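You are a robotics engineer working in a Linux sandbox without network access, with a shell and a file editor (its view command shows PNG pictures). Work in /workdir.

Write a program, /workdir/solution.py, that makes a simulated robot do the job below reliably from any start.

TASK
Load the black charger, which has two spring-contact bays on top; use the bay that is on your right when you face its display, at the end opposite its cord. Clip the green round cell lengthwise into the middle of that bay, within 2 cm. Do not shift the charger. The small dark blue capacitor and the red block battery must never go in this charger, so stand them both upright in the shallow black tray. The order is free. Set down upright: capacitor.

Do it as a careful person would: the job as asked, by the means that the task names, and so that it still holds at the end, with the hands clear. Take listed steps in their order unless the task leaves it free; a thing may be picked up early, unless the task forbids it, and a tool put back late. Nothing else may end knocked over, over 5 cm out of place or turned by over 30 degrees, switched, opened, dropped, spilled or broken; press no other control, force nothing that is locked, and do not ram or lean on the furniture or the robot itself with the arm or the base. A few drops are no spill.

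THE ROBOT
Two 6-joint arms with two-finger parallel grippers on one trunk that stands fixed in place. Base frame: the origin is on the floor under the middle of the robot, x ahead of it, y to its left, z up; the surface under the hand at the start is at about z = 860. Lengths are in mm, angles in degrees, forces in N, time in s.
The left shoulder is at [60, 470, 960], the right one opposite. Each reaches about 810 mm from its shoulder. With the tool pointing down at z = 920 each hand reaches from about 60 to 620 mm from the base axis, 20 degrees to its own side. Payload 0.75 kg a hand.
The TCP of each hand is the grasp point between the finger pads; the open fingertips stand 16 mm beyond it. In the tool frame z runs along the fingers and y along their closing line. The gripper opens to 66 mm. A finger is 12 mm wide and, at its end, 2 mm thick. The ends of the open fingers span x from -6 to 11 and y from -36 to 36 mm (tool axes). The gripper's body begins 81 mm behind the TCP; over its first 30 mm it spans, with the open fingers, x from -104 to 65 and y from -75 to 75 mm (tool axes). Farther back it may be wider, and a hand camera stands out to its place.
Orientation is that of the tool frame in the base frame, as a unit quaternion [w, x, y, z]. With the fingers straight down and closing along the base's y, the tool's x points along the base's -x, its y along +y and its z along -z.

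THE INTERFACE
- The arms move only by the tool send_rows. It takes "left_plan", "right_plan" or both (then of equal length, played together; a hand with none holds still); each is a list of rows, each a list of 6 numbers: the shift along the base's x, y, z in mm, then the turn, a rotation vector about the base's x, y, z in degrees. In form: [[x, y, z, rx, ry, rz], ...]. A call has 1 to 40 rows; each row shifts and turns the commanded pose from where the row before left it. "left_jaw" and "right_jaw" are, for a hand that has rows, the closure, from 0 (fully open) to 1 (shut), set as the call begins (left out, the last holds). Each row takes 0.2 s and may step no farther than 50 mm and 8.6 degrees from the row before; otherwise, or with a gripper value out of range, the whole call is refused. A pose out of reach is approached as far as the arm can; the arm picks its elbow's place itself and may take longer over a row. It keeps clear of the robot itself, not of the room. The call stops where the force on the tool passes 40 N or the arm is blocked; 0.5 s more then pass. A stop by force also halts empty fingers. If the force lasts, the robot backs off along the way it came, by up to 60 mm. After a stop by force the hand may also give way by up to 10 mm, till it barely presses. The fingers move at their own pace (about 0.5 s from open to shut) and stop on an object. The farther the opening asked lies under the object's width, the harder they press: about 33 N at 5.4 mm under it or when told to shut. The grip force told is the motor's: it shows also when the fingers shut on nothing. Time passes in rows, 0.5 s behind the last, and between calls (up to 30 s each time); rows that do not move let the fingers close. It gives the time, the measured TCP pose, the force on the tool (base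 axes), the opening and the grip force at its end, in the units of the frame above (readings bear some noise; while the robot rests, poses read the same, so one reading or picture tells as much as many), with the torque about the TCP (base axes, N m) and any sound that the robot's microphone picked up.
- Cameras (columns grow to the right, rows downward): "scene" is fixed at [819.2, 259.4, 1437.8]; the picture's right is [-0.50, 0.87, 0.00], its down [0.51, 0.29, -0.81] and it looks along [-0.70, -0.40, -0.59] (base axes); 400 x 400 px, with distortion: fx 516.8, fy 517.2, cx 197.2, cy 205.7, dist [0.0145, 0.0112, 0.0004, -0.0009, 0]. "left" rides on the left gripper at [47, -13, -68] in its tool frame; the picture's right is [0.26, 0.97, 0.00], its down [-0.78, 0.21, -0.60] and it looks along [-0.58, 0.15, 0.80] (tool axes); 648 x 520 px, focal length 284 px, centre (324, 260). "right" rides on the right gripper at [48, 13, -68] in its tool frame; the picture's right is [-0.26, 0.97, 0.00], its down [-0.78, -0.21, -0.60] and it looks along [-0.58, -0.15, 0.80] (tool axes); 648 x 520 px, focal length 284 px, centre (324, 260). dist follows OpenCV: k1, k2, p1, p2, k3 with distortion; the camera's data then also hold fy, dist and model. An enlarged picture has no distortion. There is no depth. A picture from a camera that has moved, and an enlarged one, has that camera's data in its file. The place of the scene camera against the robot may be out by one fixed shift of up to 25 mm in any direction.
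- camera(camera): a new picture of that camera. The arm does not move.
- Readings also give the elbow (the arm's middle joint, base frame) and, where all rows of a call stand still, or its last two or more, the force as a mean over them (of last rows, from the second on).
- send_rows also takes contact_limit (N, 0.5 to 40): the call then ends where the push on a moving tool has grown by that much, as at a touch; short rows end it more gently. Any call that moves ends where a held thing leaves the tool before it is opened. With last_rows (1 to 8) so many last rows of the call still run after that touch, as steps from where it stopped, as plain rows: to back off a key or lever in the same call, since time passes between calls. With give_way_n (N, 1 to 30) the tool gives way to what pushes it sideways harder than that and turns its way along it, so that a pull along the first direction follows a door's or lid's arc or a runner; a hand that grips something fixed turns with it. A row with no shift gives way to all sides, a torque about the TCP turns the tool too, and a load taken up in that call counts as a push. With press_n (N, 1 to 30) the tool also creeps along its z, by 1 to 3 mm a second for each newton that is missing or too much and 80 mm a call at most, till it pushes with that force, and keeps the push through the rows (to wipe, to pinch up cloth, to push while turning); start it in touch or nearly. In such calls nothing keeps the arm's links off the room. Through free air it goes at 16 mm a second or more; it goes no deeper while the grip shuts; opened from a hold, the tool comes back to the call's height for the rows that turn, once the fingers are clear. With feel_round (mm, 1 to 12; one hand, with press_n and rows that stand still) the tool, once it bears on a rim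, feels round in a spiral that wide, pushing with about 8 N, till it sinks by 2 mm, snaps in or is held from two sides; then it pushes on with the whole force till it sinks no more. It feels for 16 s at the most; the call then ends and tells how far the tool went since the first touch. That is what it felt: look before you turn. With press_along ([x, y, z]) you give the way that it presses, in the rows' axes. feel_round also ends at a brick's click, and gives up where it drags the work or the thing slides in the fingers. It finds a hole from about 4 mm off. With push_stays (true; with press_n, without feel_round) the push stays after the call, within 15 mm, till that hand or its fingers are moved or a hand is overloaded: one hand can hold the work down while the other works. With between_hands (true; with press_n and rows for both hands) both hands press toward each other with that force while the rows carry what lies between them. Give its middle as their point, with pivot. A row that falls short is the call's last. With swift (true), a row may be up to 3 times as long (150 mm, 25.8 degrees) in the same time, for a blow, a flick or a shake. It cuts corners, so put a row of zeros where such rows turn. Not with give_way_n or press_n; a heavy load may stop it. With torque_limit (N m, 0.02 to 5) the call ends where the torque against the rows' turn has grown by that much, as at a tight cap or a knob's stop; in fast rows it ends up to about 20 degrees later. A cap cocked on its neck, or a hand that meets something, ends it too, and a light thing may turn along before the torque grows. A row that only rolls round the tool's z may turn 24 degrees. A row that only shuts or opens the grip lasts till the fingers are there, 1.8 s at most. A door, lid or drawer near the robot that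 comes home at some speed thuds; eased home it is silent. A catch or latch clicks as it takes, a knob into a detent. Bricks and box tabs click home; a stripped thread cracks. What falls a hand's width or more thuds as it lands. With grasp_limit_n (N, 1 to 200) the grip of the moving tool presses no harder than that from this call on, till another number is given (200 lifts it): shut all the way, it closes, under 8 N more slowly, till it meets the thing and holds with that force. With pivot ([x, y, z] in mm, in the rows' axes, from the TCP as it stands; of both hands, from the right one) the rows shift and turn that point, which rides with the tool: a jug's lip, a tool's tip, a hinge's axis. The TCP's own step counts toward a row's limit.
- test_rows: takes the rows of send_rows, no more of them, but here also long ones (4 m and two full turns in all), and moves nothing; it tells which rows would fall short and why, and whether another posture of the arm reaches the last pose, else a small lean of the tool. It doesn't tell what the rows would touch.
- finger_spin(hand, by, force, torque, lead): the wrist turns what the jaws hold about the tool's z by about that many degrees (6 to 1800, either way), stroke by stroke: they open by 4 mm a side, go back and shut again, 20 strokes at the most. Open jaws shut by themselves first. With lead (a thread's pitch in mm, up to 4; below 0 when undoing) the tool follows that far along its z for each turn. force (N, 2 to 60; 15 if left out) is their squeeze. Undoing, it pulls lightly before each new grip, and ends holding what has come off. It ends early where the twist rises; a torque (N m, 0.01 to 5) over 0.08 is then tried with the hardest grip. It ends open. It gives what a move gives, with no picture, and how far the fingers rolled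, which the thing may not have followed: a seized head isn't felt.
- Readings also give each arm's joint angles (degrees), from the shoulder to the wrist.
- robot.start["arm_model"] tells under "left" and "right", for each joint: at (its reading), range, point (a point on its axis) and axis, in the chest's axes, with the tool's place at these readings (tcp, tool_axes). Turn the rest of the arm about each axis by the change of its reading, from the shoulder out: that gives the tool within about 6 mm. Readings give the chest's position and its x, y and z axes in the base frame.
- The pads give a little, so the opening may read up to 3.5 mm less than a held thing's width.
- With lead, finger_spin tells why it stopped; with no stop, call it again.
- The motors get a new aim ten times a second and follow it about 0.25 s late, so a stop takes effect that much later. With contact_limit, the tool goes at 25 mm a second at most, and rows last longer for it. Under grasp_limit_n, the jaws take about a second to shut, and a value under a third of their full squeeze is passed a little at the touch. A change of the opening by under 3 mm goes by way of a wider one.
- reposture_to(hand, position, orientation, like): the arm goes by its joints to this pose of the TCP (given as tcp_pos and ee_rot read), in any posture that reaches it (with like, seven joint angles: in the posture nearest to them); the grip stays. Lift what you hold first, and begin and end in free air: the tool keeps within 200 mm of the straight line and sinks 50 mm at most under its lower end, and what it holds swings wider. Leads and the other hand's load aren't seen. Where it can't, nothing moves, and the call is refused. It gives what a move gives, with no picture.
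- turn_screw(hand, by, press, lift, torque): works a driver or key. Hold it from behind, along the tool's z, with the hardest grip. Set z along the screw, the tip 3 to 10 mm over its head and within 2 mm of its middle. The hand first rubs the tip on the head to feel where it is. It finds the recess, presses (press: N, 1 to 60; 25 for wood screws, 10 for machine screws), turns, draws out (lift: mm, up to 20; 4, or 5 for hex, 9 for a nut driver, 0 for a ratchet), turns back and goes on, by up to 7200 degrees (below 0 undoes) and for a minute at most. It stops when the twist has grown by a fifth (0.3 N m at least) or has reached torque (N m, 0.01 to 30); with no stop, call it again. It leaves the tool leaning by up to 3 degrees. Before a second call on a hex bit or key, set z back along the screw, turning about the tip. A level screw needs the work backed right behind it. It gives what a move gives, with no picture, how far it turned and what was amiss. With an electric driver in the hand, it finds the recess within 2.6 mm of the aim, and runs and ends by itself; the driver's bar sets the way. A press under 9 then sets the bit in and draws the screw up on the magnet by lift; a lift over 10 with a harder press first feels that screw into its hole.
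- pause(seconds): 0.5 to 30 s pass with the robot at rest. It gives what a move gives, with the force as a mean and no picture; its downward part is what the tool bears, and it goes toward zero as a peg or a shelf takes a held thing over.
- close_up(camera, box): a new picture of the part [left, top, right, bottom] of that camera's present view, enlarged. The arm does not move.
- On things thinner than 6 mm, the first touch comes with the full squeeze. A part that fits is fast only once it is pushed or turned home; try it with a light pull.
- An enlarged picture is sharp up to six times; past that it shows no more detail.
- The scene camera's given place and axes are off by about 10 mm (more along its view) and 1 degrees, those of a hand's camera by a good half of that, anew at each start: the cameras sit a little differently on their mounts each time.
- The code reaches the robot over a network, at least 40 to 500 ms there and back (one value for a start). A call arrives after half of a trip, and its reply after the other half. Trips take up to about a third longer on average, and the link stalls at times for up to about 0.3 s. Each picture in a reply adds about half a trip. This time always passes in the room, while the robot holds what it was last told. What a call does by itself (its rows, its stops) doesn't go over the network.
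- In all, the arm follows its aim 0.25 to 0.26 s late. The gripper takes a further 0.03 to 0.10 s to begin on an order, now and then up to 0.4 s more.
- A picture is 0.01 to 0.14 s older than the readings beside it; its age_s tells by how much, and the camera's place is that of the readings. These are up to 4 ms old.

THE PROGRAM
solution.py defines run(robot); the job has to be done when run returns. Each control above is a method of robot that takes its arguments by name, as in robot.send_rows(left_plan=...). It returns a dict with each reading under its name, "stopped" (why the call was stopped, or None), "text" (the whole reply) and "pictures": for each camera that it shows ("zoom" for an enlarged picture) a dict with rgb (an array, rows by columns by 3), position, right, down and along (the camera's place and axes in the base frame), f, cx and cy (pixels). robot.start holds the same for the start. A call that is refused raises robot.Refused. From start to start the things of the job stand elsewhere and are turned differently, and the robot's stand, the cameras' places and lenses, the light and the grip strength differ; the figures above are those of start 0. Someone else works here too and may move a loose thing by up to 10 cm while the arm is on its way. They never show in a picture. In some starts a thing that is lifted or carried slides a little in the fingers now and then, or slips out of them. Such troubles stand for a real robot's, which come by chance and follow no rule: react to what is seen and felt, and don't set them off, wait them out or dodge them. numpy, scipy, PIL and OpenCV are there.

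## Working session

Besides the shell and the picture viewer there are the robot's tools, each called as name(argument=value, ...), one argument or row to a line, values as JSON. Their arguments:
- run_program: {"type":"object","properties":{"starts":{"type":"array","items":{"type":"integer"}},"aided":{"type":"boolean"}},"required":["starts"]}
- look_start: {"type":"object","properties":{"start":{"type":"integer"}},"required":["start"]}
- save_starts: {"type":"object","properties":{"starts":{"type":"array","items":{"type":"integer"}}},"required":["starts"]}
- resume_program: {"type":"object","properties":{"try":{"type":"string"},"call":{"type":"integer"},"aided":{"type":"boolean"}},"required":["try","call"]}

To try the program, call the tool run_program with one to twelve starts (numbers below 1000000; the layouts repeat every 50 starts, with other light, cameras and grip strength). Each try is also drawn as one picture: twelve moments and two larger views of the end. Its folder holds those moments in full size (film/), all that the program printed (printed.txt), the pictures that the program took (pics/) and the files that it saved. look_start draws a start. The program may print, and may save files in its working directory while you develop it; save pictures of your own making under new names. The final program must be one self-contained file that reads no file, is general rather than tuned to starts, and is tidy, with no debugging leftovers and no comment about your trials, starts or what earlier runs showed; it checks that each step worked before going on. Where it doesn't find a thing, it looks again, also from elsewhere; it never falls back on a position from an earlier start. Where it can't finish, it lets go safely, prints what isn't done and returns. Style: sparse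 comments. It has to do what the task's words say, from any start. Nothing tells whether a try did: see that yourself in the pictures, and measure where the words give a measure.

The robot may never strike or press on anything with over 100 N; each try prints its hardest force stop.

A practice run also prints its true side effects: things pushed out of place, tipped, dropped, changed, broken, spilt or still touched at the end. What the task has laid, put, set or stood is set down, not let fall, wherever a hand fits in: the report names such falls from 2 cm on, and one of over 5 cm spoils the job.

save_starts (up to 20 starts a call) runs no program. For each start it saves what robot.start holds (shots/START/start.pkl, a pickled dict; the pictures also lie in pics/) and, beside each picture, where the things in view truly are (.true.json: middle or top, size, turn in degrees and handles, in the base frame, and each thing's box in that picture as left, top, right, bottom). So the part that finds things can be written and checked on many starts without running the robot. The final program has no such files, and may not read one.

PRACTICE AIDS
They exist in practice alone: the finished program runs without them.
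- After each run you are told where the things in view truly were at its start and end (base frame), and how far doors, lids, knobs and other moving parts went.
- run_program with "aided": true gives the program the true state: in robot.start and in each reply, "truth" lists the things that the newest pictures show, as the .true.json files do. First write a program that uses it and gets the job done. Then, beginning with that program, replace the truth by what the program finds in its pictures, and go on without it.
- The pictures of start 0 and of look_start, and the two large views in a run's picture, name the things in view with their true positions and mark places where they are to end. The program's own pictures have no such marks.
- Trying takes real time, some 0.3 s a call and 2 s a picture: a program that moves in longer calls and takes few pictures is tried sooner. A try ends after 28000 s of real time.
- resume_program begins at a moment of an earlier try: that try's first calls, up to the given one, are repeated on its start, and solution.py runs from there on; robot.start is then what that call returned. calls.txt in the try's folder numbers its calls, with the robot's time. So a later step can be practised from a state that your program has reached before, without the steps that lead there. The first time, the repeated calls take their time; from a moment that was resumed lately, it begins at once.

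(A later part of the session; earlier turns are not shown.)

run_program(
  starts=[20003,21009,22014,23034,24033,25011,26038,27039,28012,29018],
  aided=true,
)

```text
start 20003: the program ran to its end; ended at 362 s after 287 calls; force stops 0; side effects: none; picture: runs/034_start20003/film.png
truly, at the start (base frame, mm): rechargeable cell middle [330.0, -194.0, 867.0], turned 0.0 degrees; right charger bay top [498.0, 0.0, 896.0], turned 0.0 degrees; capacitor middle [407.0, 81.0, 875.0], turned -173.0 degrees; antistatic tray top [430.0, -250.0, 863.0], turned 0.0 degrees; block battery middle [330.0, 209.0, 884.0], turned 96.0 degrees; antistatic tray middle [430.0, -250.0, 871.0], turned 0.0 degrees; left contact spring middle [463.0, -25.0, 903.0], slid to -0.0 (shut 0.0, open 3.0); cell charger middle [480.0, 0.0, 883.0], turned 0.0 degrees; right contact spring middle [498.0, -25.0, 903.0], slid to -0.0 (shut 0.0, open 3.0); cell charger cord middle [501.0, 152.0, 878.0]; cell charger plug middle [490.0, 250.0, 881.0], turned 0.0 degrees; cleaning cloth middle [368.0, 318.0, 861.0]; antistatic brush middle [540.0, 170.0, 868.0], turned 0.0 degrees; supply lead plug middle [588.0, -50.0, 863.0], turned -90.0 degrees; blue audio board middle [585.0, 232.0, 865.0], turned -98.0 degrees; four-port controller board middle [626.0, -374.0, 882.0], turned -90.0 degrees
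truly, at the end (base frame, mm): rechargeable cell middle [499.0, 1.0, 903.0], turned 0.0 degrees; right charger bay top [498.0, 0.0, 896.0], turned 0.0 degrees; capacitor middle [475.0, -250.0, 879.0], turned 117.0 degrees; antistatic tray top [430.0, -250.0, 863.0], turned 0.0 degrees; block battery middle [402.0, -249.0, 888.0], turned -73.0 degrees; cleaning cloth middle [368.0, 318.0, 861.0]; antistatic tray middle [430.0, -250.0, 871.0], turned 0.0 degrees; cell charger plug middle [490.0, 250.0, 881.0], turned 0.0 degrees; lab beaker middle [575.0, 390.0, 907.0], turned -90.0 degrees; jug of flux cleaner middle [555.0, 500.0, 923.0], turned 0.0 degrees; cell charger cord middle [501.0, 152.0, 878.0]; four-port controller board middle [626.0, -374.0, 882.0], turned -90.0 degrees; antistatic brush middle [540.0, 170.0, 868.0], turned 0.0 degrees; blue audio board middle [585.0, 232.0, 865.0], turned -98.0 degrees; left contact spring middle [463.0, -25.0, 903.0], slid to -0.0 (shut 0.0, open 3.0); card loader board middle [640.0, -513.0, 882.0], turned -88.0 degrees
truly, parts that move: left contact spring slides from 0 (shut) to 3 (open) mm: -0 at the start, -0 to -0 on the way, -0 at the end; right contact spring slides from 0 (shut) to 3 (open) mm: -0 at the start, -0 to 1.2 on the way, 1.1 at the end; ultrasonic bath power switch turns from -12 (shut) to 12 (open) degrees: -12 at the start, -12 to -12 on the way, -12 at the end; disc hub turns from 0 (shut) to 360 (open) degrees: -0 at the start, -0 to -0 on the way, -0 at the end; fan push switch slides from 0 (shut) to 3 (open) mm: -0 at the start, -0 to -0 on the way, -0 at the end; fan rotor turns from 0 (shut) to 360 (open) degrees: 0 at the start, 0 to 0 on the way, 0 at the end; reset lever turns from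 0 (shut) to 22 (open) degrees: -0 at the start, -0 to -0 on the way, -0 at the end
Done: the battery in the tray
Done: the capacitor in the tray
Done: the cell in the charger

start 21009: the program ran to its end; ended at 342 s after 277 calls; force stops 0; side effects: none; picture: runs/034_start21009/film.png
truly, at the start (base frame, mm): rechargeable cell middle [392.0, -119.0, 867.0], turned 0.0 degrees; right charger bay top [498.0, 0.0, 896.0], turned 0.0 degrees; capacitor middle [459.0, 125.0, 875.0], turned -2.0 degrees; antistatic tray top [430.0, -250.0, 863.0], turned 0.0 degrees; block battery middle [422.0, 214.0, 884.0], turned -89.0 degrees; antistatic tray middle [430.0, -250.0, 871.0], turned 0.0 degrees; cell charger middle [480.0, 0.0, 883.0], turned 0.0 degrees; cell charger cord middle [501.0, 152.0, 878.0]; cleaning cloth middle [368.0, 318.0, 861.0]; cell charger plug middle [490.0, 250.0, 881.0], turned 0.0 degrees; supply lead plug middle [588.0, -50.0, 863.0], turned -90.0 degrees; four-port controller board middle [626.0, -374.0, 882.0], turned -90.0 degrees; antistatic brush middle [540.0, 170.0, 868.0], turned 0.0 degrees; fan push switch middle [680.0, -341.0, 903.0], slid to -0.0 (shut 0.0, open 3.0); printed fan bracket middle [700.0, -351.0, 890.0], turned -94.0 degrees; blue audio board middle [585.0, 232.0, 865.0], turned -98.0 degrees
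truly, at the end (base frame, mm): rechargeable cell middle [499.0, 2.0, 903.0], turned 1.0 degrees; right charger bay top [498.0, 1.0, 896.0], turned 1.0 degrees; capacitor middle [461.0, -252.0, 879.0], turned 0.0 degrees; antistatic tray top [430.0, -250.0, 863.0], turned 0.0 degrees; block battery middle [399.0, -249.0, 888.0], turned -89.0 degrees; cleaning cloth middle [368.0, 318.0, 861.0]; antistatic tray middle [430.0, -250.0, 871.0], turned 0.0 degrees; cell charger plug middle [490.0, 250.0, 881.0], turned 0.0 degrees; lab beaker middle [575.0, 390.0, 907.0], turned -90.0 degrees; jug of flux cleaner middle [556.0, 500.0, 923.0], turned 0.0 degrees; cell charger cord middle [501.0, 153.0, 878.0]; four-port controller board middle [626.0, -374.0, 882.0], turned -90.0 degrees; antistatic brush middle [540.0, 170.0, 868.0], turned 0.0 degrees; blue audio board middle [585.0, 232.0, 865.0], turned -98.0 degrees; left contact spring middle [463.0, -25.0, 903.0], slid to -0.0 (shut 0.0, open 3.0); card loader board middle [640.0, -513.0, 882.0], turned -88.0 degrees
truly, parts that move: fan push switch slides from 0 (shut) to 3 (open) mm: -0 at the start, -0 to -0 on the way, -0 at the end; bath start button slides from 0 (shut) to 2 (open) mm: -0 at the start, -0 to -0 on the way, -0 at the end; ultrasonic bath power switch turns from -12 (shut) to 12 (open) degrees: -12 at the start, -12 to -12 on the way, -12 at the end; left contact spring slides from 0 (shut) to 3 (open) mm: -0 at the start, -0 to -0 on the way, -0 at the end; right contact spring slides from 0 (shut) to 3 (open) mm: -0 at the start, -0 to 1.1 on the way, 1.1 at the end; disc hub turns from 0 (shut) to 360 (open) degrees: -0 at the start, -0 to -0 on the way, -0 at the end; fan rotor turns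 from 0 (shut) to 360 (open) degrees: 0 at the start, 0 to 0 on the way, 0 at the end; voltage dial turns from 0 (shut) to 240 (open) degrees: 0 at the start, 0 to 0 on the way, 0 at the end
Done: the battery in the tray
Done: the capacitor in the tray
Done: the cell in the charger

start 22014: the program ran to its end; ended at 2981 s after 1806 calls; force stops 0; side effects: none; picture: runs/034_start22014/film.png
truly, at the start (base frame, mm): rechargeable cell middle [364.0, 63.0, 867.0], turned 0.0 degrees; right charger bay top [448.0, 50.0, 896.0], turned 0.0 degrees; capacitor middle [243.0, 108.0, 875.0], turned -45.0 degrees; antistatic tray top [380.0, -200.0, 863.0], turned 0.0 degrees; block battery middle [257.0, 210.0, 884.0], turned 106.0 degrees; cell charger cord middle [451.0, 202.0, 878.0]; cell charger middle [430.0, 50.0, 883.0], turned 0.0 degrees; antistatic tray middle [380.0, -200.0, 871.0], turned 0.0 degrees; cell charger plug middle [440.0, 300.0, 881.0], turned 0.0 degrees; antistatic brush middle [490.0, 220.0, 868.0], turned 0.0 degrees; cleaning cloth middle [318.0, 368.0, 861.0]; blue audio board middle [535.0, 282.0, 865.0], turned -98.0 degrees; supply lead plug middle [538.0, 0.0, 863.0], turned -90.0 degrees; supply lead middle [616.0, 99.0, 863.0]; lab beaker middle [525.0, 440.0, 907.0], turned -90.0 degrees; four-port controller board middle [576.0, -324.0, 882.0], turned -90.0 degrees
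truly, at the end (base frame, mm): rechargeable cell middle [446.0, 52.0, 903.0], turned 0.0 degrees; right charger bay top [446.0, 51.0, 896.0], turned 0.0 degrees; capacitor middle [271.0, -5.0, 875.0], turned -127.0 degrees; antistatic tray top [380.0, -200.0, 863.0], turned 0.0 degrees; block battery middle [493.0, 47.0, 884.0], turned -105.0 degrees; cleaning cloth middle [318.0, 368.0, 861.0]; cell charger plug middle [440.0, 300.0, 881.0], turned 0.0 degrees; antistatic tray middle [380.0, -200.0, 871.0], turned 0.0 degrees; cell charger cord middle [451.0, 203.0, 878.0]; four-port controller board middle [576.0, -324.0, 882.0], turned -90.0 degrees; antistatic brush middle [490.0, 221.0, 868.0], turned -1.0 degrees; blue audio board middle [535.0, 282.0, 865.0], turned -98.0 degrees; card loader board middle [590.0, -463.0, 882.0], turned -88.0 degrees; disc hub middle [620.0, -453.0, 919.0], turned to -0.0 degrees (shut 0.0, open 360.0); fan push switch middle [630.0, -291.0, 903.0], slid to -0.0 (shut 0.0, open 3.0); silicone soldering mat middle [614.0, -397.0, 864.0], turned -89.0 degrees
truly, parts that move: disc hub turns from 0 (shut) to 360 (open) degrees: -0 at the start, -0 to -0 on the way, -0 at the end; ultrasonic bath power switch turns from -12 (shut) to 12 (open) degrees: -12 at the start, -12 to -12 on the way, -12 at the end; voltage dial turns from 0 (shut) to 240 (open) degrees: 0 at the start, 0 to 0 on the way, 0 at the end; left contact spring slides from 0 (shut) to 3 (open) mm: -0 at the start, -0 to -0 on the way, -0 at the end; right contact spring slides from 0 (shut) to 3 (open) mm: -0 at the start, -0 to 1.2 on the way, 1.2 at the end; fan push switch slides from 0 (shut) to 3 (open) mm: -0 at the start, -0 to -0 on the way, -0 at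 the end; reset lever turns from 0 (shut) to 22 (open) degrees: -0 at the start, -0 to -0 on the way, -0 at the end; output button slides from 0 (shut) to 2 (open) mm: -0 at the start, -0 to -0 on the way, -0 at the end
solution.py:1271: RuntimeWarning: invalid value encountered in scalar subtract
  margin = min(option[0] for option in options) - relay.costs.min() - grasp.cost - detour
TROUBLE 170 no hand has a safe way to move the capacitor
TROUBLE 173 no hand has a safe way to move the capacitor
TROUBLE 176 no hand has a safe way to move the capacitor
TROUBLE 179 no hand has a safe way to move the capacitor
TROUBLE 182 no hand has a safe way to move the capacitor
TROUBLE 187 no hand has a safe way to move the cell
TROUBLE 205 the fingers closed to 0 mm on the cell
TROUBLE 211 no hand has a safe way to move the cell
TROUBLE 282 no hand has a safe way to move the battery
TROUBLE 289 no hand has a safe way to move the battery
TROUBLE 296 no hand has a safe way to move the battery
TROUBLE 303 no hand has a safe way to move the battery
TROUBLE 310 no hand has a safe way to move the battery
TROUBLE 367 the left hand can't set the capacitor down as it holds it
TROUBLE 473 the capacitor never showed twice in the same place
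TROUBLE 574 the capacitor never showed twice in the same place
TROUBLE 676 the capacitor never showed twice in the same place
TROUBLE 769 the capacitor never showed twice in the same place
TROUBLE 808 no hand has a safe way to move the battery
TROUBLE 815 no hand has a safe way to move the battery
TROUBLE 818 no hand has a safe way to move the battery
TROUBLE 821 no hand has a safe way to move the battery
TROUBLE 824 no hand has a safe way to move the battery
TROUBLE 924 the capacitor never showed twice in the same place
TROUBLE 1017 the capacitor never showed twice in the same place
TROUBLE 1114 the capacitor never showed twice in the same place
TROUBLE 1202 the capacitor never showed twice in the same place
TROUBLE 1285 the capacitor never showed twice in the same place
TROUBLE 1295 no hand has a safe way to move the battery
TROUBLE 1298 no hand has a safe way to move the battery
TROUBLE 1301 no hand has a safe way to move the battery
TROUBLE 1304 no hand has a safe way to move the battery
TROUBLE 1307 no hand has a safe way to move the battery
TROUBLE 1408 the capacitor never showed twice in the same place
TROUBLE 1509 the capacitor never showed twice in the same place
TROUBLE 1608 the capacitor never showed twice in the same place
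TROUBLE 1702 the capacitor never showed twice in the same place
TROUBLE 1797 the capacitor never showed twice in the same place
NOT done: the battery in the tray
NOT done: the capacitor in the tray
Done: the cell in the charger

start 23034: the program ran to its end; ended at 316 s after 225 calls; force stops 0; side effects: none; picture: runs/034_start23034/film.png
truly, at the start (base frame, mm): rechargeable cell middle [412.0, 88.0, 867.0], turned 0.0 degrees; right charger bay top [498.0, 100.0, 896.0], turned 0.0 degrees; capacitor middle [406.0, 144.0, 875.0], turned -114.0 degrees; antistatic tray top [430.0, -150.0, 863.0], turned 0.0 degrees; block battery middle [406.0, 257.0, 884.0], turned 47.0 degrees; antistatic tray middle [430.0, -150.0, 871.0], turned 0.0 degrees; cell charger middle [480.0, 100.0, 883.0], turned 0.0 degrees; cell charger cord middle [501.0, 252.0, 878.0]; cell charger plug middle [490.0, 350.0, 881.0], turned 0.0 degrees; cleaning cloth middle [368.0, 418.0, 861.0]; antistatic brush middle [540.0, 270.0, 868.0], turned 0.0 degrees; supply lead plug middle [588.0, 50.0, 863.0], turned -90.0 degrees; four-port controller board middle [626.0, -274.0, 882.0], turned -90.0 degrees; blue audio board middle [585.0, 332.0, 865.0], turned -98.0 degrees
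truly, at the end (base frame, mm): rechargeable cell middle [498.0, 101.0, 903.0], turned 0.0 degrees; right charger bay top [498.0, 100.0, 896.0], turned 0.0 degrees; capacitor middle [461.0, -150.0, 879.0], turned -110.0 degrees; antistatic tray top [430.0, -150.0, 863.0], turned 0.0 degrees; block battery middle [397.0, -153.0, 888.0], turned -62.0 degrees; cleaning cloth middle [368.0, 418.0, 861.0]; cell charger plug middle [490.0, 350.0, 881.0], turned 0.0 degrees; cell charger cord middle [501.0, 252.0, 878.0]; antistatic tray middle [430.0, -150.0, 871.0], turned 0.0 degrees; antistatic brush middle [540.0, 270.0, 868.0], turned 0.0 degrees; lab beaker middle [575.0, 490.0, 907.0], turned -90.0 degrees; blue audio board middle [585.0, 332.0, 865.0], turned -98.0 degrees; cell charger middle [480.0, 100.0, 883.0], turned 0.0 degrees; left contact spring middle [463.0, 75.0, 903.0], slid to -0.0 (shut 0.0, open 3.0); right contact spring middle [498.0, 74.0, 903.0], slid to 1.2 (shut 0.0, open 3.0); four-port controller board middle [626.0, -274.0, 882.0], turned -90.0 degrees
truly, parts that move: disc hub turns from 0 (shut) to 360 (open) degrees: -0 at the start, -0 to -0 on the way, -0 at the end; ultrasonic bath power switch turns from -12 (shut) to 12 (open) degrees: -12 at the start, -12 to -12 on the way, -12 at the end; left contact spring slides from 0 (shut) to 3 (open) mm: -0 at the start, -0 to -0 on the way, -0 at the end; right contact spring slides from 0 (shut) to 3 (open) mm: -0 at the start, -0 to 1.2 on the way, 1.2 at the end; fan push switch slides from 0 (shut) to 3 (open) mm: -0 at the start, -0 to -0 on the way, -0 at the end; reset lever turns from 0 (shut) to 22 (open) degrees: -0 at the start, -0 to -0 on the way, -0 at the end; fan rotor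 turns from 0 (shut) to 360 (open) degrees: 0 at the start, 0 to 0 on the way, 0 at the end; voltage dial turns from 0 (shut) to 240 (open) degrees: 0 at the start, 0 to 0 on the way, 0 at the end
Done: the battery in the tray
Done: the capacitor in the tray
Done: the cell in the charger

start 24033: the program ran to its end; ended at 349 s after 263 calls; force stops 0; side effects: none; picture: runs/034_start24033/film.png
truly, at the start (base frame, mm): rechargeable cell middle [490.0, -93.0, 867.0], turned 0.0 degrees; right charger bay top [498.0, 50.0, 896.0], turned 0.0 degrees; capacitor middle [412.0, 50.0, 875.0], turned -147.0 degrees; antistatic tray top [430.0, -200.0, 863.0], turned 0.0 degrees; block battery middle [425.0, 229.0, 884.0], turned -87.0 degrees; antistatic tray middle [430.0, -200.0, 871.0], turned 0.0 degrees; cell charger middle [480.0, 50.0, 883.0], turned 0.0 degrees; cell charger cord middle [501.0, 202.0, 878.0]; cell charger plug middle [490.0, 300.0, 881.0], turned 0.0 degrees; antistatic brush middle [540.0, 220.0, 868.0], turned 0.0 degrees; cleaning cloth middle [368.0, 368.0, 861.0]; supply lead plug middle [588.0, 0.0, 863.0], turned -90.0 degrees; blue audio board middle [585.0, 282.0, 865.0], turned -98.0 degrees; four-port controller board middle [626.0, -324.0, 882.0], turned -90.0 degrees; supply lead middle [666.0, 99.0, 863.0]; fan push switch middle [680.0, -291.0, 903.0], slid to -0.0 (shut 0.0, open 3.0)
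truly, at the end (base frame, mm): rechargeable cell middle [496.0, 52.0, 903.0], turned 1.0 degrees; right charger bay top [498.0, 52.0, 896.0], turned 1.0 degrees; capacitor middle [462.0, -199.0, 879.0], turned -69.0 degrees; antistatic tray top [430.0, -200.0, 863.0], turned 0.0 degrees; block battery middle [399.0, -200.0, 888.0], turned -91.0 degrees; cleaning cloth middle [368.0, 368.0, 861.0]; cell charger plug middle [490.0, 300.0, 881.0], turned 0.0 degrees; antistatic tray middle [430.0, -200.0, 871.0], turned 0.0 degrees; cell charger cord middle [501.0, 203.0, 878.0]; antistatic brush middle [540.0, 220.0, 868.0], turned 0.0 degrees; blue audio board middle [585.0, 282.0, 865.0], turned -98.0 degrees; four-port controller board middle [626.0, -324.0, 882.0], turned -90.0 degrees; reset lever middle [620.0, -272.0, 894.0], turned to -0.0 degrees (shut 0.0, open 22.0); card loader board middle [640.0, -463.0, 882.0], turned -88.0 degrees; cell charger middle [480.0, 51.0, 883.0], turned 1.0 degrees; left contact spring middle [463.0, 26.0, 903.0], slid to -0.0 (shut 0.0, open 3.0)
truly, parts that move: fan push switch slides from 0 (shut) to 3 (open) mm: -0 at the start, -0 to -0 on the way, -0 at the end; ultrasonic bath power switch turns from -12 (shut) to 12 (open) degrees: -12 at the start, -12 to -12 on the way, -12 at the end; left contact spring slides from 0 (shut) to 3 (open) mm: -0 at the start, -0 to -0 on the way, -0 at the end; right contact spring slides from 0 (shut) to 3 (open) mm: -0 at the start, -0 to 1.2 on the way, 1.2 at the end; disc hub turns from 0 (shut) to 360 (open) degrees: -0 at the start, -0 to -0 on the way, -0 at the end; reset lever turns from 0 (shut) to 22 (open) degrees: -0 at the start, -0 to -0 on the way, -0 at the end
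Done: the battery in the tray
Done: the capacitor in the tray
Done: the cell in the charger

start 25011: the program ran to its end; ended at 306 s after 221 calls; force stops 0; side effects: none; picture: runs/034_start25011/film.png
truly, at the start (base frame, mm): rechargeable cell middle [455.0, -101.0, 867.0], turned 0.0 degrees; right charger bay top [448.0, 0.0, 896.0], turned 0.0 degrees; capacitor middle [293.0, 85.0, 875.0], turned -87.0 degrees; antistatic tray top [380.0, -250.0, 863.0], turned 0.0 degrees; block battery middle [305.0, 155.0, 884.0], turned -147.0 degrees; antistatic tray middle [380.0, -250.0, 871.0], turned 0.0 degrees; left contact spring middle [413.0, -25.0, 903.0], slid to -0.0 (shut 0.0, open 3.0); cell charger middle [430.0, 0.0, 883.0], turned 0.0 degrees; right contact spring middle [448.0, -25.0, 903.0], slid to -0.0 (shut 0.0, open 3.0); cell charger cord middle [451.0, 152.0, 878.0]; cell charger plug middle [440.0, 250.0, 881.0], turned 0.0 degrees; antistatic brush middle [490.0, 170.0, 868.0], turned 0.0 degrees; four-port controller board middle [576.0, -374.0, 882.0], turned -90.0 degrees; supply lead plug middle [538.0, -50.0, 863.0], turned -90.0 degrees; cleaning cloth middle [318.0, 318.0, 861.0]; fan push switch middle [630.0, -341.0, 903.0], slid to -0.0 (shut 0.0, open 3.0)
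truly, at the end (base frame, mm): rechargeable cell middle [448.0, 1.0, 903.0], turned 0.0 degrees; right charger bay top [448.0, 0.0, 896.0], turned 0.0 degrees; capacitor middle [425.0, -251.0, 879.0], turned -126.0 degrees; antistatic tray top [380.0, -250.0, 863.0], turned 0.0 degrees; block battery middle [349.0, -250.0, 888.0], turned -29.0 degrees; cleaning cloth middle [318.0, 318.0, 861.0]; antistatic tray middle [380.0, -250.0, 871.0], turned 0.0 degrees; cell charger plug middle [440.0, 250.0, 881.0], turned 0.0 degrees; lab beaker middle [525.0, 390.0, 907.0], turned -90.0 degrees; jug of flux cleaner middle [505.0, 500.0, 923.0], turned 0.0 degrees; cell charger cord middle [451.0, 152.0, 878.0]; four-port controller board middle [576.0, -374.0, 882.0], turned -90.0 degrees; antistatic brush middle [490.0, 170.0, 868.0], turned 0.0 degrees; blue audio board middle [535.0, 232.0, 865.0], turned -98.0 degrees; card loader board middle [590.0, -513.0, 882.0], turned -88.0 degrees; fan push switch middle [630.0, -341.0, 903.0], slid to -0.0 (shut 0.0, open 3.0)
truly, parts that move: left contact spring slides from 0 (shut) to 3 (open) mm: -0 at the start, -0 to -0 on the way, -0 at the end; right contact spring slides from 0 (shut) to 3 (open) mm: -0 at the start, -0 to 1.2 on the way, 1.1 at the end; fan push switch slides from 0 (shut) to 3 (open) mm: -0 at the start, -0 to -0 on the way, -0 at the end; ultrasonic bath power switch turns from -12 (shut) to 12 (open) degrees: -12 at the start, -12 to -12 on the way, -12 at the end; disc hub turns from 0 (shut) to 360 (open) degrees: -0 at the start, -0 to -0 on the way, -0 at the end; fan rotor turns from 0 (shut) to 360 (open) degrees: 0 at the start, 0 to 0 on the way, 0 at the end; bath start button slides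 from 0 (shut) to 2 (open) mm: -0 at the start, -0 to -0 on the way, -0 at the end; reset lever turns from 0 (shut) to 22 (open) degrees: -0 at the start, -0 to -0 on the way, -0 at the end
Done: the battery in the tray
Done: the capacitor in the tray
Done: the cell in the charger

start 26038: the program ran to its end; ended at 297 s after 215 calls; force stops 0; side effects: none; picture: runs/034_start26038/film.png
truly, at the start (base frame, mm): rechargeable cell middle [381.0, -19.0, 867.0], turned 0.0 degrees; right charger bay top [498.0, 0.0, 896.0], turned 0.0 degrees; capacitor middle [285.0, 124.0, 875.0], turned 125.0 degrees; antistatic tray top [430.0, -250.0, 863.0], turned 0.0 degrees; block battery middle [359.0, 157.0, 884.0], turned 165.0 degrees; cell charger cord middle [501.0, 152.0, 878.0]; cell charger plug middle [490.0, 250.0, 881.0], turned 0.0 degrees; antistatic tray middle [430.0, -250.0, 871.0], turned 0.0 degrees; cell charger middle [480.0, 0.0, 883.0], turned 0.0 degrees; cleaning cloth middle [368.0, 318.0, 861.0]; antistatic brush middle [540.0, 170.0, 868.0], turned 0.0 degrees; blue audio board middle [585.0, 232.0, 865.0], turned -98.0 degrees; supply lead plug middle [588.0, -50.0, 863.0], turned -90.0 degrees; lab beaker middle [575.0, 390.0, 907.0], turned -90.0 degrees; supply lead middle [666.0, 49.0, 863.0]; ultrasonic bath power switch middle [667.0, 324.0, 891.0], turned to -12.0 degrees (shut -12.0, open 12.0)
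truly, at the end (base frame, mm): rechargeable cell middle [496.0, 1.0, 903.0], turned 0.0 degrees; right charger bay top [498.0, 1.0, 896.0], turned 0.0 degrees; capacitor middle [475.0, -249.0, 879.0], turned 40.0 degrees; antistatic tray top [430.0, -250.0, 863.0], turned 0.0 degrees; block battery middle [401.0, -244.0, 888.0], turned 164.0 degrees; cleaning cloth middle [368.0, 318.0, 861.0]; antistatic tray middle [430.0, -250.0, 871.0], turned 0.0 degrees; cell charger plug middle [490.0, 250.0, 881.0], turned 0.0 degrees; cell charger cord middle [501.0, 153.0, 878.0]; four-port controller board middle [626.0, -374.0, 882.0], turned -90.0 degrees; antistatic brush middle [540.0, 170.0, 868.0], turned 0.0 degrees; blue audio board middle [585.0, 232.0, 865.0], turned -98.0 degrees; left contact spring middle [463.0, -25.0, 903.0], slid to -0.0 (shut 0.0, open 3.0); card loader board middle [640.0, -513.0, 882.0], turned -88.0 degrees
truly, parts that move: ultrasonic bath power switch turns from -12 (shut) to 12 (open) degrees: -12 at the start, -12 to -12 on the way, -12 at the end; bath start button slides from 0 (shut) to 2 (open) mm: -0 at the start, -0 to -0 on the way, -0 at the end; fan push switch slides from 0 (shut) to 3 (open) mm: -0 at the start, -0 to -0 on the way, -0 at the end; voltage dial turns from 0 (shut) to 240 (open) degrees: 0 at the start, 0 to 0 on the way, 0 at the end; left contact spring slides from 0 (shut) to 3 (open) mm: -0 at the start, -0 to -0 on the way, -0 at the end; right contact spring slides from 0 (shut) to 3 (open) mm: -0 at the start, -0 to 1.1 on the way, 1.1 at the end; disc hub turns from 0 (shut) to 360 (open) degrees: -0 at the start, -0 to -0 on the way, -0 at the end; fan rotor turns from 0 (shut) to 360 (open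) degrees: 0 at the start, 0 to 0 on the way, 0 at the end
Done: the battery in the tray
Done: the capacitor in the tray
Done: the cell in the charger

start 27039: the program ran to its end; ended at 417 s after 285 calls; force stops 0; side effects: none; picture: runs/034_start27039/film.png
truly, at the start (base frame, mm): rechargeable cell middle [249.0, -20.0, 867.0], turned 0.0 degrees; right charger bay top [448.0, 100.0, 896.0], turned 0.0 degrees; capacitor middle [351.0, 119.0, 875.0], turned 80.0 degrees; antistatic tray top [380.0, -150.0, 863.0], turned 0.0 degrees; block battery middle [427.0, 417.0, 884.0], turned -118.0 degrees; cell charger cord middle [451.0, 252.0, 878.0]; cell charger plug middle [440.0, 350.0, 881.0], turned 0.0 degrees; antistatic brush middle [490.0, 270.0, 868.0], turned 0.0 degrees; antistatic tray middle [380.0, -150.0, 871.0], turned 0.0 degrees; left contact spring middle [413.0, 75.0, 903.0], slid to -0.0 (shut 0.0, open 3.0); cell charger middle [430.0, 100.0, 883.0], turned 0.0 degrees; right contact spring middle [448.0, 75.0, 903.0], slid to -0.0 (shut 0.0, open 3.0); cleaning cloth middle [318.0, 418.0, 861.0]; blue audio board middle [535.0, 332.0, 865.0], turned -98.0 degrees; supply lead plug middle [538.0, 50.0, 863.0], turned -90.0 degrees; supply lead middle [616.0, 149.0, 863.0]
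truly, at the end (base frame, mm): rechargeable cell middle [448.0, 101.0, 903.0], turned 0.0 degrees; right charger bay top [448.0, 100.0, 896.0], turned 0.0 degrees; capacitor middle [414.0, -147.0, 879.0], turned 15.0 degrees; antistatic tray top [380.0, -150.0, 863.0], turned 0.0 degrees; block battery middle [348.0, -148.0, 888.0], turned -105.0 degrees; cleaning cloth middle [318.0, 418.0, 861.0]; cell charger plug middle [440.0, 350.0, 881.0], turned 0.0 degrees; cell charger cord middle [451.0, 252.0, 878.0]; antistatic tray middle [380.0, -150.0, 871.0], turned 0.0 degrees; antistatic brush middle [490.0, 270.0, 868.0], turned 0.0 degrees; lab beaker middle [525.0, 490.0, 907.0], turned -90.0 degrees; blue audio board middle [535.0, 332.0, 865.0], turned -98.0 degrees; four-port controller board middle [576.0, -274.0, 882.0], turned -90.0 degrees; cell charger middle [430.0, 100.0, 883.0], turned 0.0 degrees; left contact spring middle [413.0, 75.0, 903.0], slid to -0.0 (shut 0.0, open 3.0); card loader board middle [590.0, -413.0, 882.0], turned -88.0 degrees
truly, parts that move: left contact spring slides from 0 (shut) to 3 (open) mm: -0 at the start, -0 to -0 on the way, -0 at the end; right contact spring slides from 0 (shut) to 3 (open) mm: -0 at the start, -0 to 1.2 on the way, 1.2 at the end; ultrasonic bath power switch turns from -12 (shut) to 12 (open) degrees: -12 at the start, -12 to -12 on the way, -12 at the end; disc hub turns from 0 (shut) to 360 (open) degrees: -0 at the start, -0 to -0 on the way, -0 at the end; fan push switch slides from 0 (shut) to 3 (open) mm: -0 at the start, -0 to -0 on the way, -0 at the end; voltage dial turns from 0 (shut) to 240 (open) degrees: 0 at the start, 0 to 0 on the way, 0 at the end; bath lid turns from 0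 (shut) to 105 (open) degrees: -0 at the start, -0 to -0 on the way, -0 at the end; reset lever turns from 0 (shut) to 22 (open) degrees: -0 at the start, -0 to -0 on the way, -0 at the end
TROUBLE 76 the left hand was stopped: stopped in row 31 (left hand): the held thing left the tool; the commanded pose is 
Done: the battery in the tray
Done: the capacitor in the tray
Done: the cell in the charger

start 28012: the program ran to its end; ended at 458 s after 295 calls; force stops 0; side effects: none; picture: runs/034_start28012/film.png
truly, at the start (base frame, mm): rechargeable cell middle [262.0, -145.0, 867.0], turned 0.0 degrees; right charger bay top [448.0, 0.0, 896.0], turned 0.0 degrees; capacitor middle [436.0, 113.0, 875.0], turned 14.0 degrees; antistatic tray top [380.0, -250.0, 863.0], turned 0.0 degrees; block battery middle [443.0, 302.0, 884.0], turned -24.0 degrees; antistatic tray middle [380.0, -250.0, 871.0], turned 0.0 degrees; cell charger middle [430.0, 0.0, 883.0], turned 0.0 degrees; cell charger cord middle [458.0, 154.0, 876.0]; cell charger plug middle [440.0, 250.0, 881.0], turned 0.0 degrees; supply lead plug middle [538.0, -50.0, 863.0], turned -90.0 degrees; antistatic brush middle [490.0, 170.0, 868.0], turned 0.0 degrees; cleaning cloth middle [318.0, 318.0, 861.0]; blue audio board middle [535.0, 232.0, 865.0], turned -98.0 degrees; four-port controller board middle [576.0, -374.0, 882.0], turned -90.0 degrees; fan push switch middle [630.0, -341.0, 903.0], slid to -0.0 (shut 0.0, open 3.0); white lead plug middle [674.0, -105.0, 865.0], turned -177.0 degrees
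truly, at the end (base frame, mm): rechargeable cell middle [445.0, 0.0, 903.0], turned -1.0 degrees; right charger bay top [444.0, -1.0, 896.0], turned -1.0 degrees; capacitor middle [427.0, -249.0, 879.0], turned 16.0 degrees; antistatic tray top [380.0, -250.0, 863.0], turned 0.0 degrees; block battery middle [349.0, -251.0, 888.0], turned -1.0 degrees; cleaning cloth middle [318.0, 318.0, 861.0]; antistatic tray middle [380.0, -250.0, 871.0], turned 0.0 degrees; cell charger plug middle [440.0, 250.0, 881.0], turned 0.0 degrees; lab beaker middle [525.0, 390.0, 907.0], turned -90.0 degrees; jug of flux cleaner middle [505.0, 500.0, 923.0], turned 0.0 degrees; cell charger cord middle [457.0, 153.0, 876.0]; four-port controller board middle [576.0, -374.0, 882.0], turned -90.0 degrees; antistatic brush middle [490.0, 170.0, 868.0], turned 0.0 degrees; blue audio board middle [535.0, 232.0, 865.0], turned -98.0 degrees; bath start button middle [620.0, 372.0, 892.0], slid to -0.0 (shut 0.0, open 2.0); card loader board middle [590.0, -513.0, 882.0], turned -88.0 degrees
truly, parts that move: fan push switch slides from 0 (shut) to 3 (open) mm: -0 at the start, -0 to -0 on the way, -0 at the end; bath start button slides from 0 (shut) to 2 (open) mm: -0 at the start, -0 to -0 on the way, -0 at the end; ultrasonic bath power switch turns from -12 (shut) to 12 (open) degrees: -12 at the start, -12 to -12 on the way, -12 at the end; left contact spring slides from 0 (shut) to 3 (open) mm: -0 at the start, -0 to -0 on the way, -0 at the end; right contact spring slides from 0 (shut) to 3 (open) mm: -0 at the start, -0 to 1.8 on the way, 1.2 at the end; disc hub turns from 0 (shut) to 360 (open) degrees: -0 at the start, -0 to -0 on the way, -0 at the end; bath lid turns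 from 0 (shut) to 105 (open) degrees: -0 at the start, -0 to -0 on the way, -0 at the end; reset lever turns from 0 (shut) to 22 (open) degrees: -0 at the start, -0 to -0 on the way, -0 at the end
Done: the battery in the tray
Done: the capacitor in the tray
Done: the cell in the charger

start 29018: the program ran to its end; ended at 382 s after 238 calls; force stops 0; side effects: none; picture: runs/034_start29018/film.png
truly, at the start (base frame, mm): rechargeable cell middle [395.0, -59.0, 867.0], turned 0.0 degrees; right charger bay top [448.0, 50.0, 896.0], turned 0.0 degrees; capacitor middle [261.0, 110.0, 875.0], turned 105.0 degrees; antistatic tray top [380.0, -200.0, 863.0], turned 0.0 degrees; block battery middle [342.0, 217.0, 884.0], turned 116.0 degrees; left contact spring middle [413.0, 25.0, 903.0], slid to -0.0 (shut 0.0, open 3.0); antistatic tray middle [380.0, -200.0, 871.0], turned 0.0 degrees; cell charger middle [430.0, 50.0, 883.0], turned 0.0 degrees; right contact spring middle [448.0, 25.0, 903.0], slid to -0.0 (shut 0.0, open 3.0); cell charger cord middle [451.0, 202.0, 878.0]; cell charger plug middle [440.0, 300.0, 881.0], turned 0.0 degrees; antistatic brush middle [490.0, 220.0, 868.0], turned 0.0 degrees; cleaning cloth middle [318.0, 368.0, 861.0]; supply lead plug middle [538.0, 0.0, 863.0], turned -90.0 degrees; four-port controller board middle [576.0, -324.0, 882.0], turned -90.0 degrees; blue audio board middle [535.0, 282.0, 865.0], turned -98.0 degrees
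truly, at the end (base frame, mm): rechargeable cell middle [448.0, 50.0, 903.0], turned 0.0 degrees; right charger bay top [448.0, 50.0, 896.0], turned 0.0 degrees; capacitor middle [411.0, -198.0, 879.0], turned 86.0 degrees; antistatic tray top [380.0, -200.0, 863.0], turned 0.0 degrees; block battery middle [349.0, -200.0, 888.0], turned 89.0 degrees; cleaning cloth middle [318.0, 368.0, 861.0]; cell charger plug middle [440.0, 300.0, 881.0], turned 0.0 degrees; antistatic tray middle [380.0, -200.0, 871.0], turned 0.0 degrees; cell charger cord middle [451.0, 202.0, 878.0]; antistatic brush middle [490.0, 220.0, 868.0], turned 0.0 degrees; blue audio board middle [535.0, 282.0, 865.0], turned -98.0 degrees; four-port controller board middle [576.0, -324.0, 882.0], turned -90.0 degrees; card loader board middle [590.0, -463.0, 882.0], turned -88.0 degrees; ultrasonic bath power switch middle [617.0, 374.0, 891.0], turned to -12.0 degrees (shut -12.0, open 12.0); bath start button middle [620.0, 422.0, 892.0], slid to -0.0 (shut 0.0, open 2.0); disc hub middle [620.0, -453.0, 919.0], turned to -0.0 degrees (shut 0.0, open 360.0)
truly, parts that move: left contact spring slides from 0 (shut) to 3 (open) mm: -0 at the start, -0 to -0 on the way, -0 at the end; right contact spring slides from 0 (shut) to 3 (open) mm: -0 at the start, -0 to 1.2 on the way, 1.1 at the end; disc hub turns from 0 (shut) to 360 (open) degrees: -0 at the start, -0 to -0 on the way, -0 at the end; ultrasonic bath power switch turns from -12 (shut) to 12 (open) degrees: -12 at the start, -12 to -12 on the way, -12 at the end; fan push switch slides from 0 (shut) to 3 (open) mm: -0 at the start, -0 to -0 on the way, -0 at the end; reset lever turns from 0 (shut) to 22 (open) degrees: -0 at the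 start, -0 to -0 on the way, -0 at the end; fan rotor turns from 0 (shut) to 360 (open) degrees: 0 at the start, 0 to 0 on the way, 0 at the end; bath start button slides from 0 (shut) to 2 (open) mm: -0 at the start, -0 to -0 on the way, -0 at the end
Done: the battery in the tray
Done: the capacitor in the tray
Done: the cell in the charger
```

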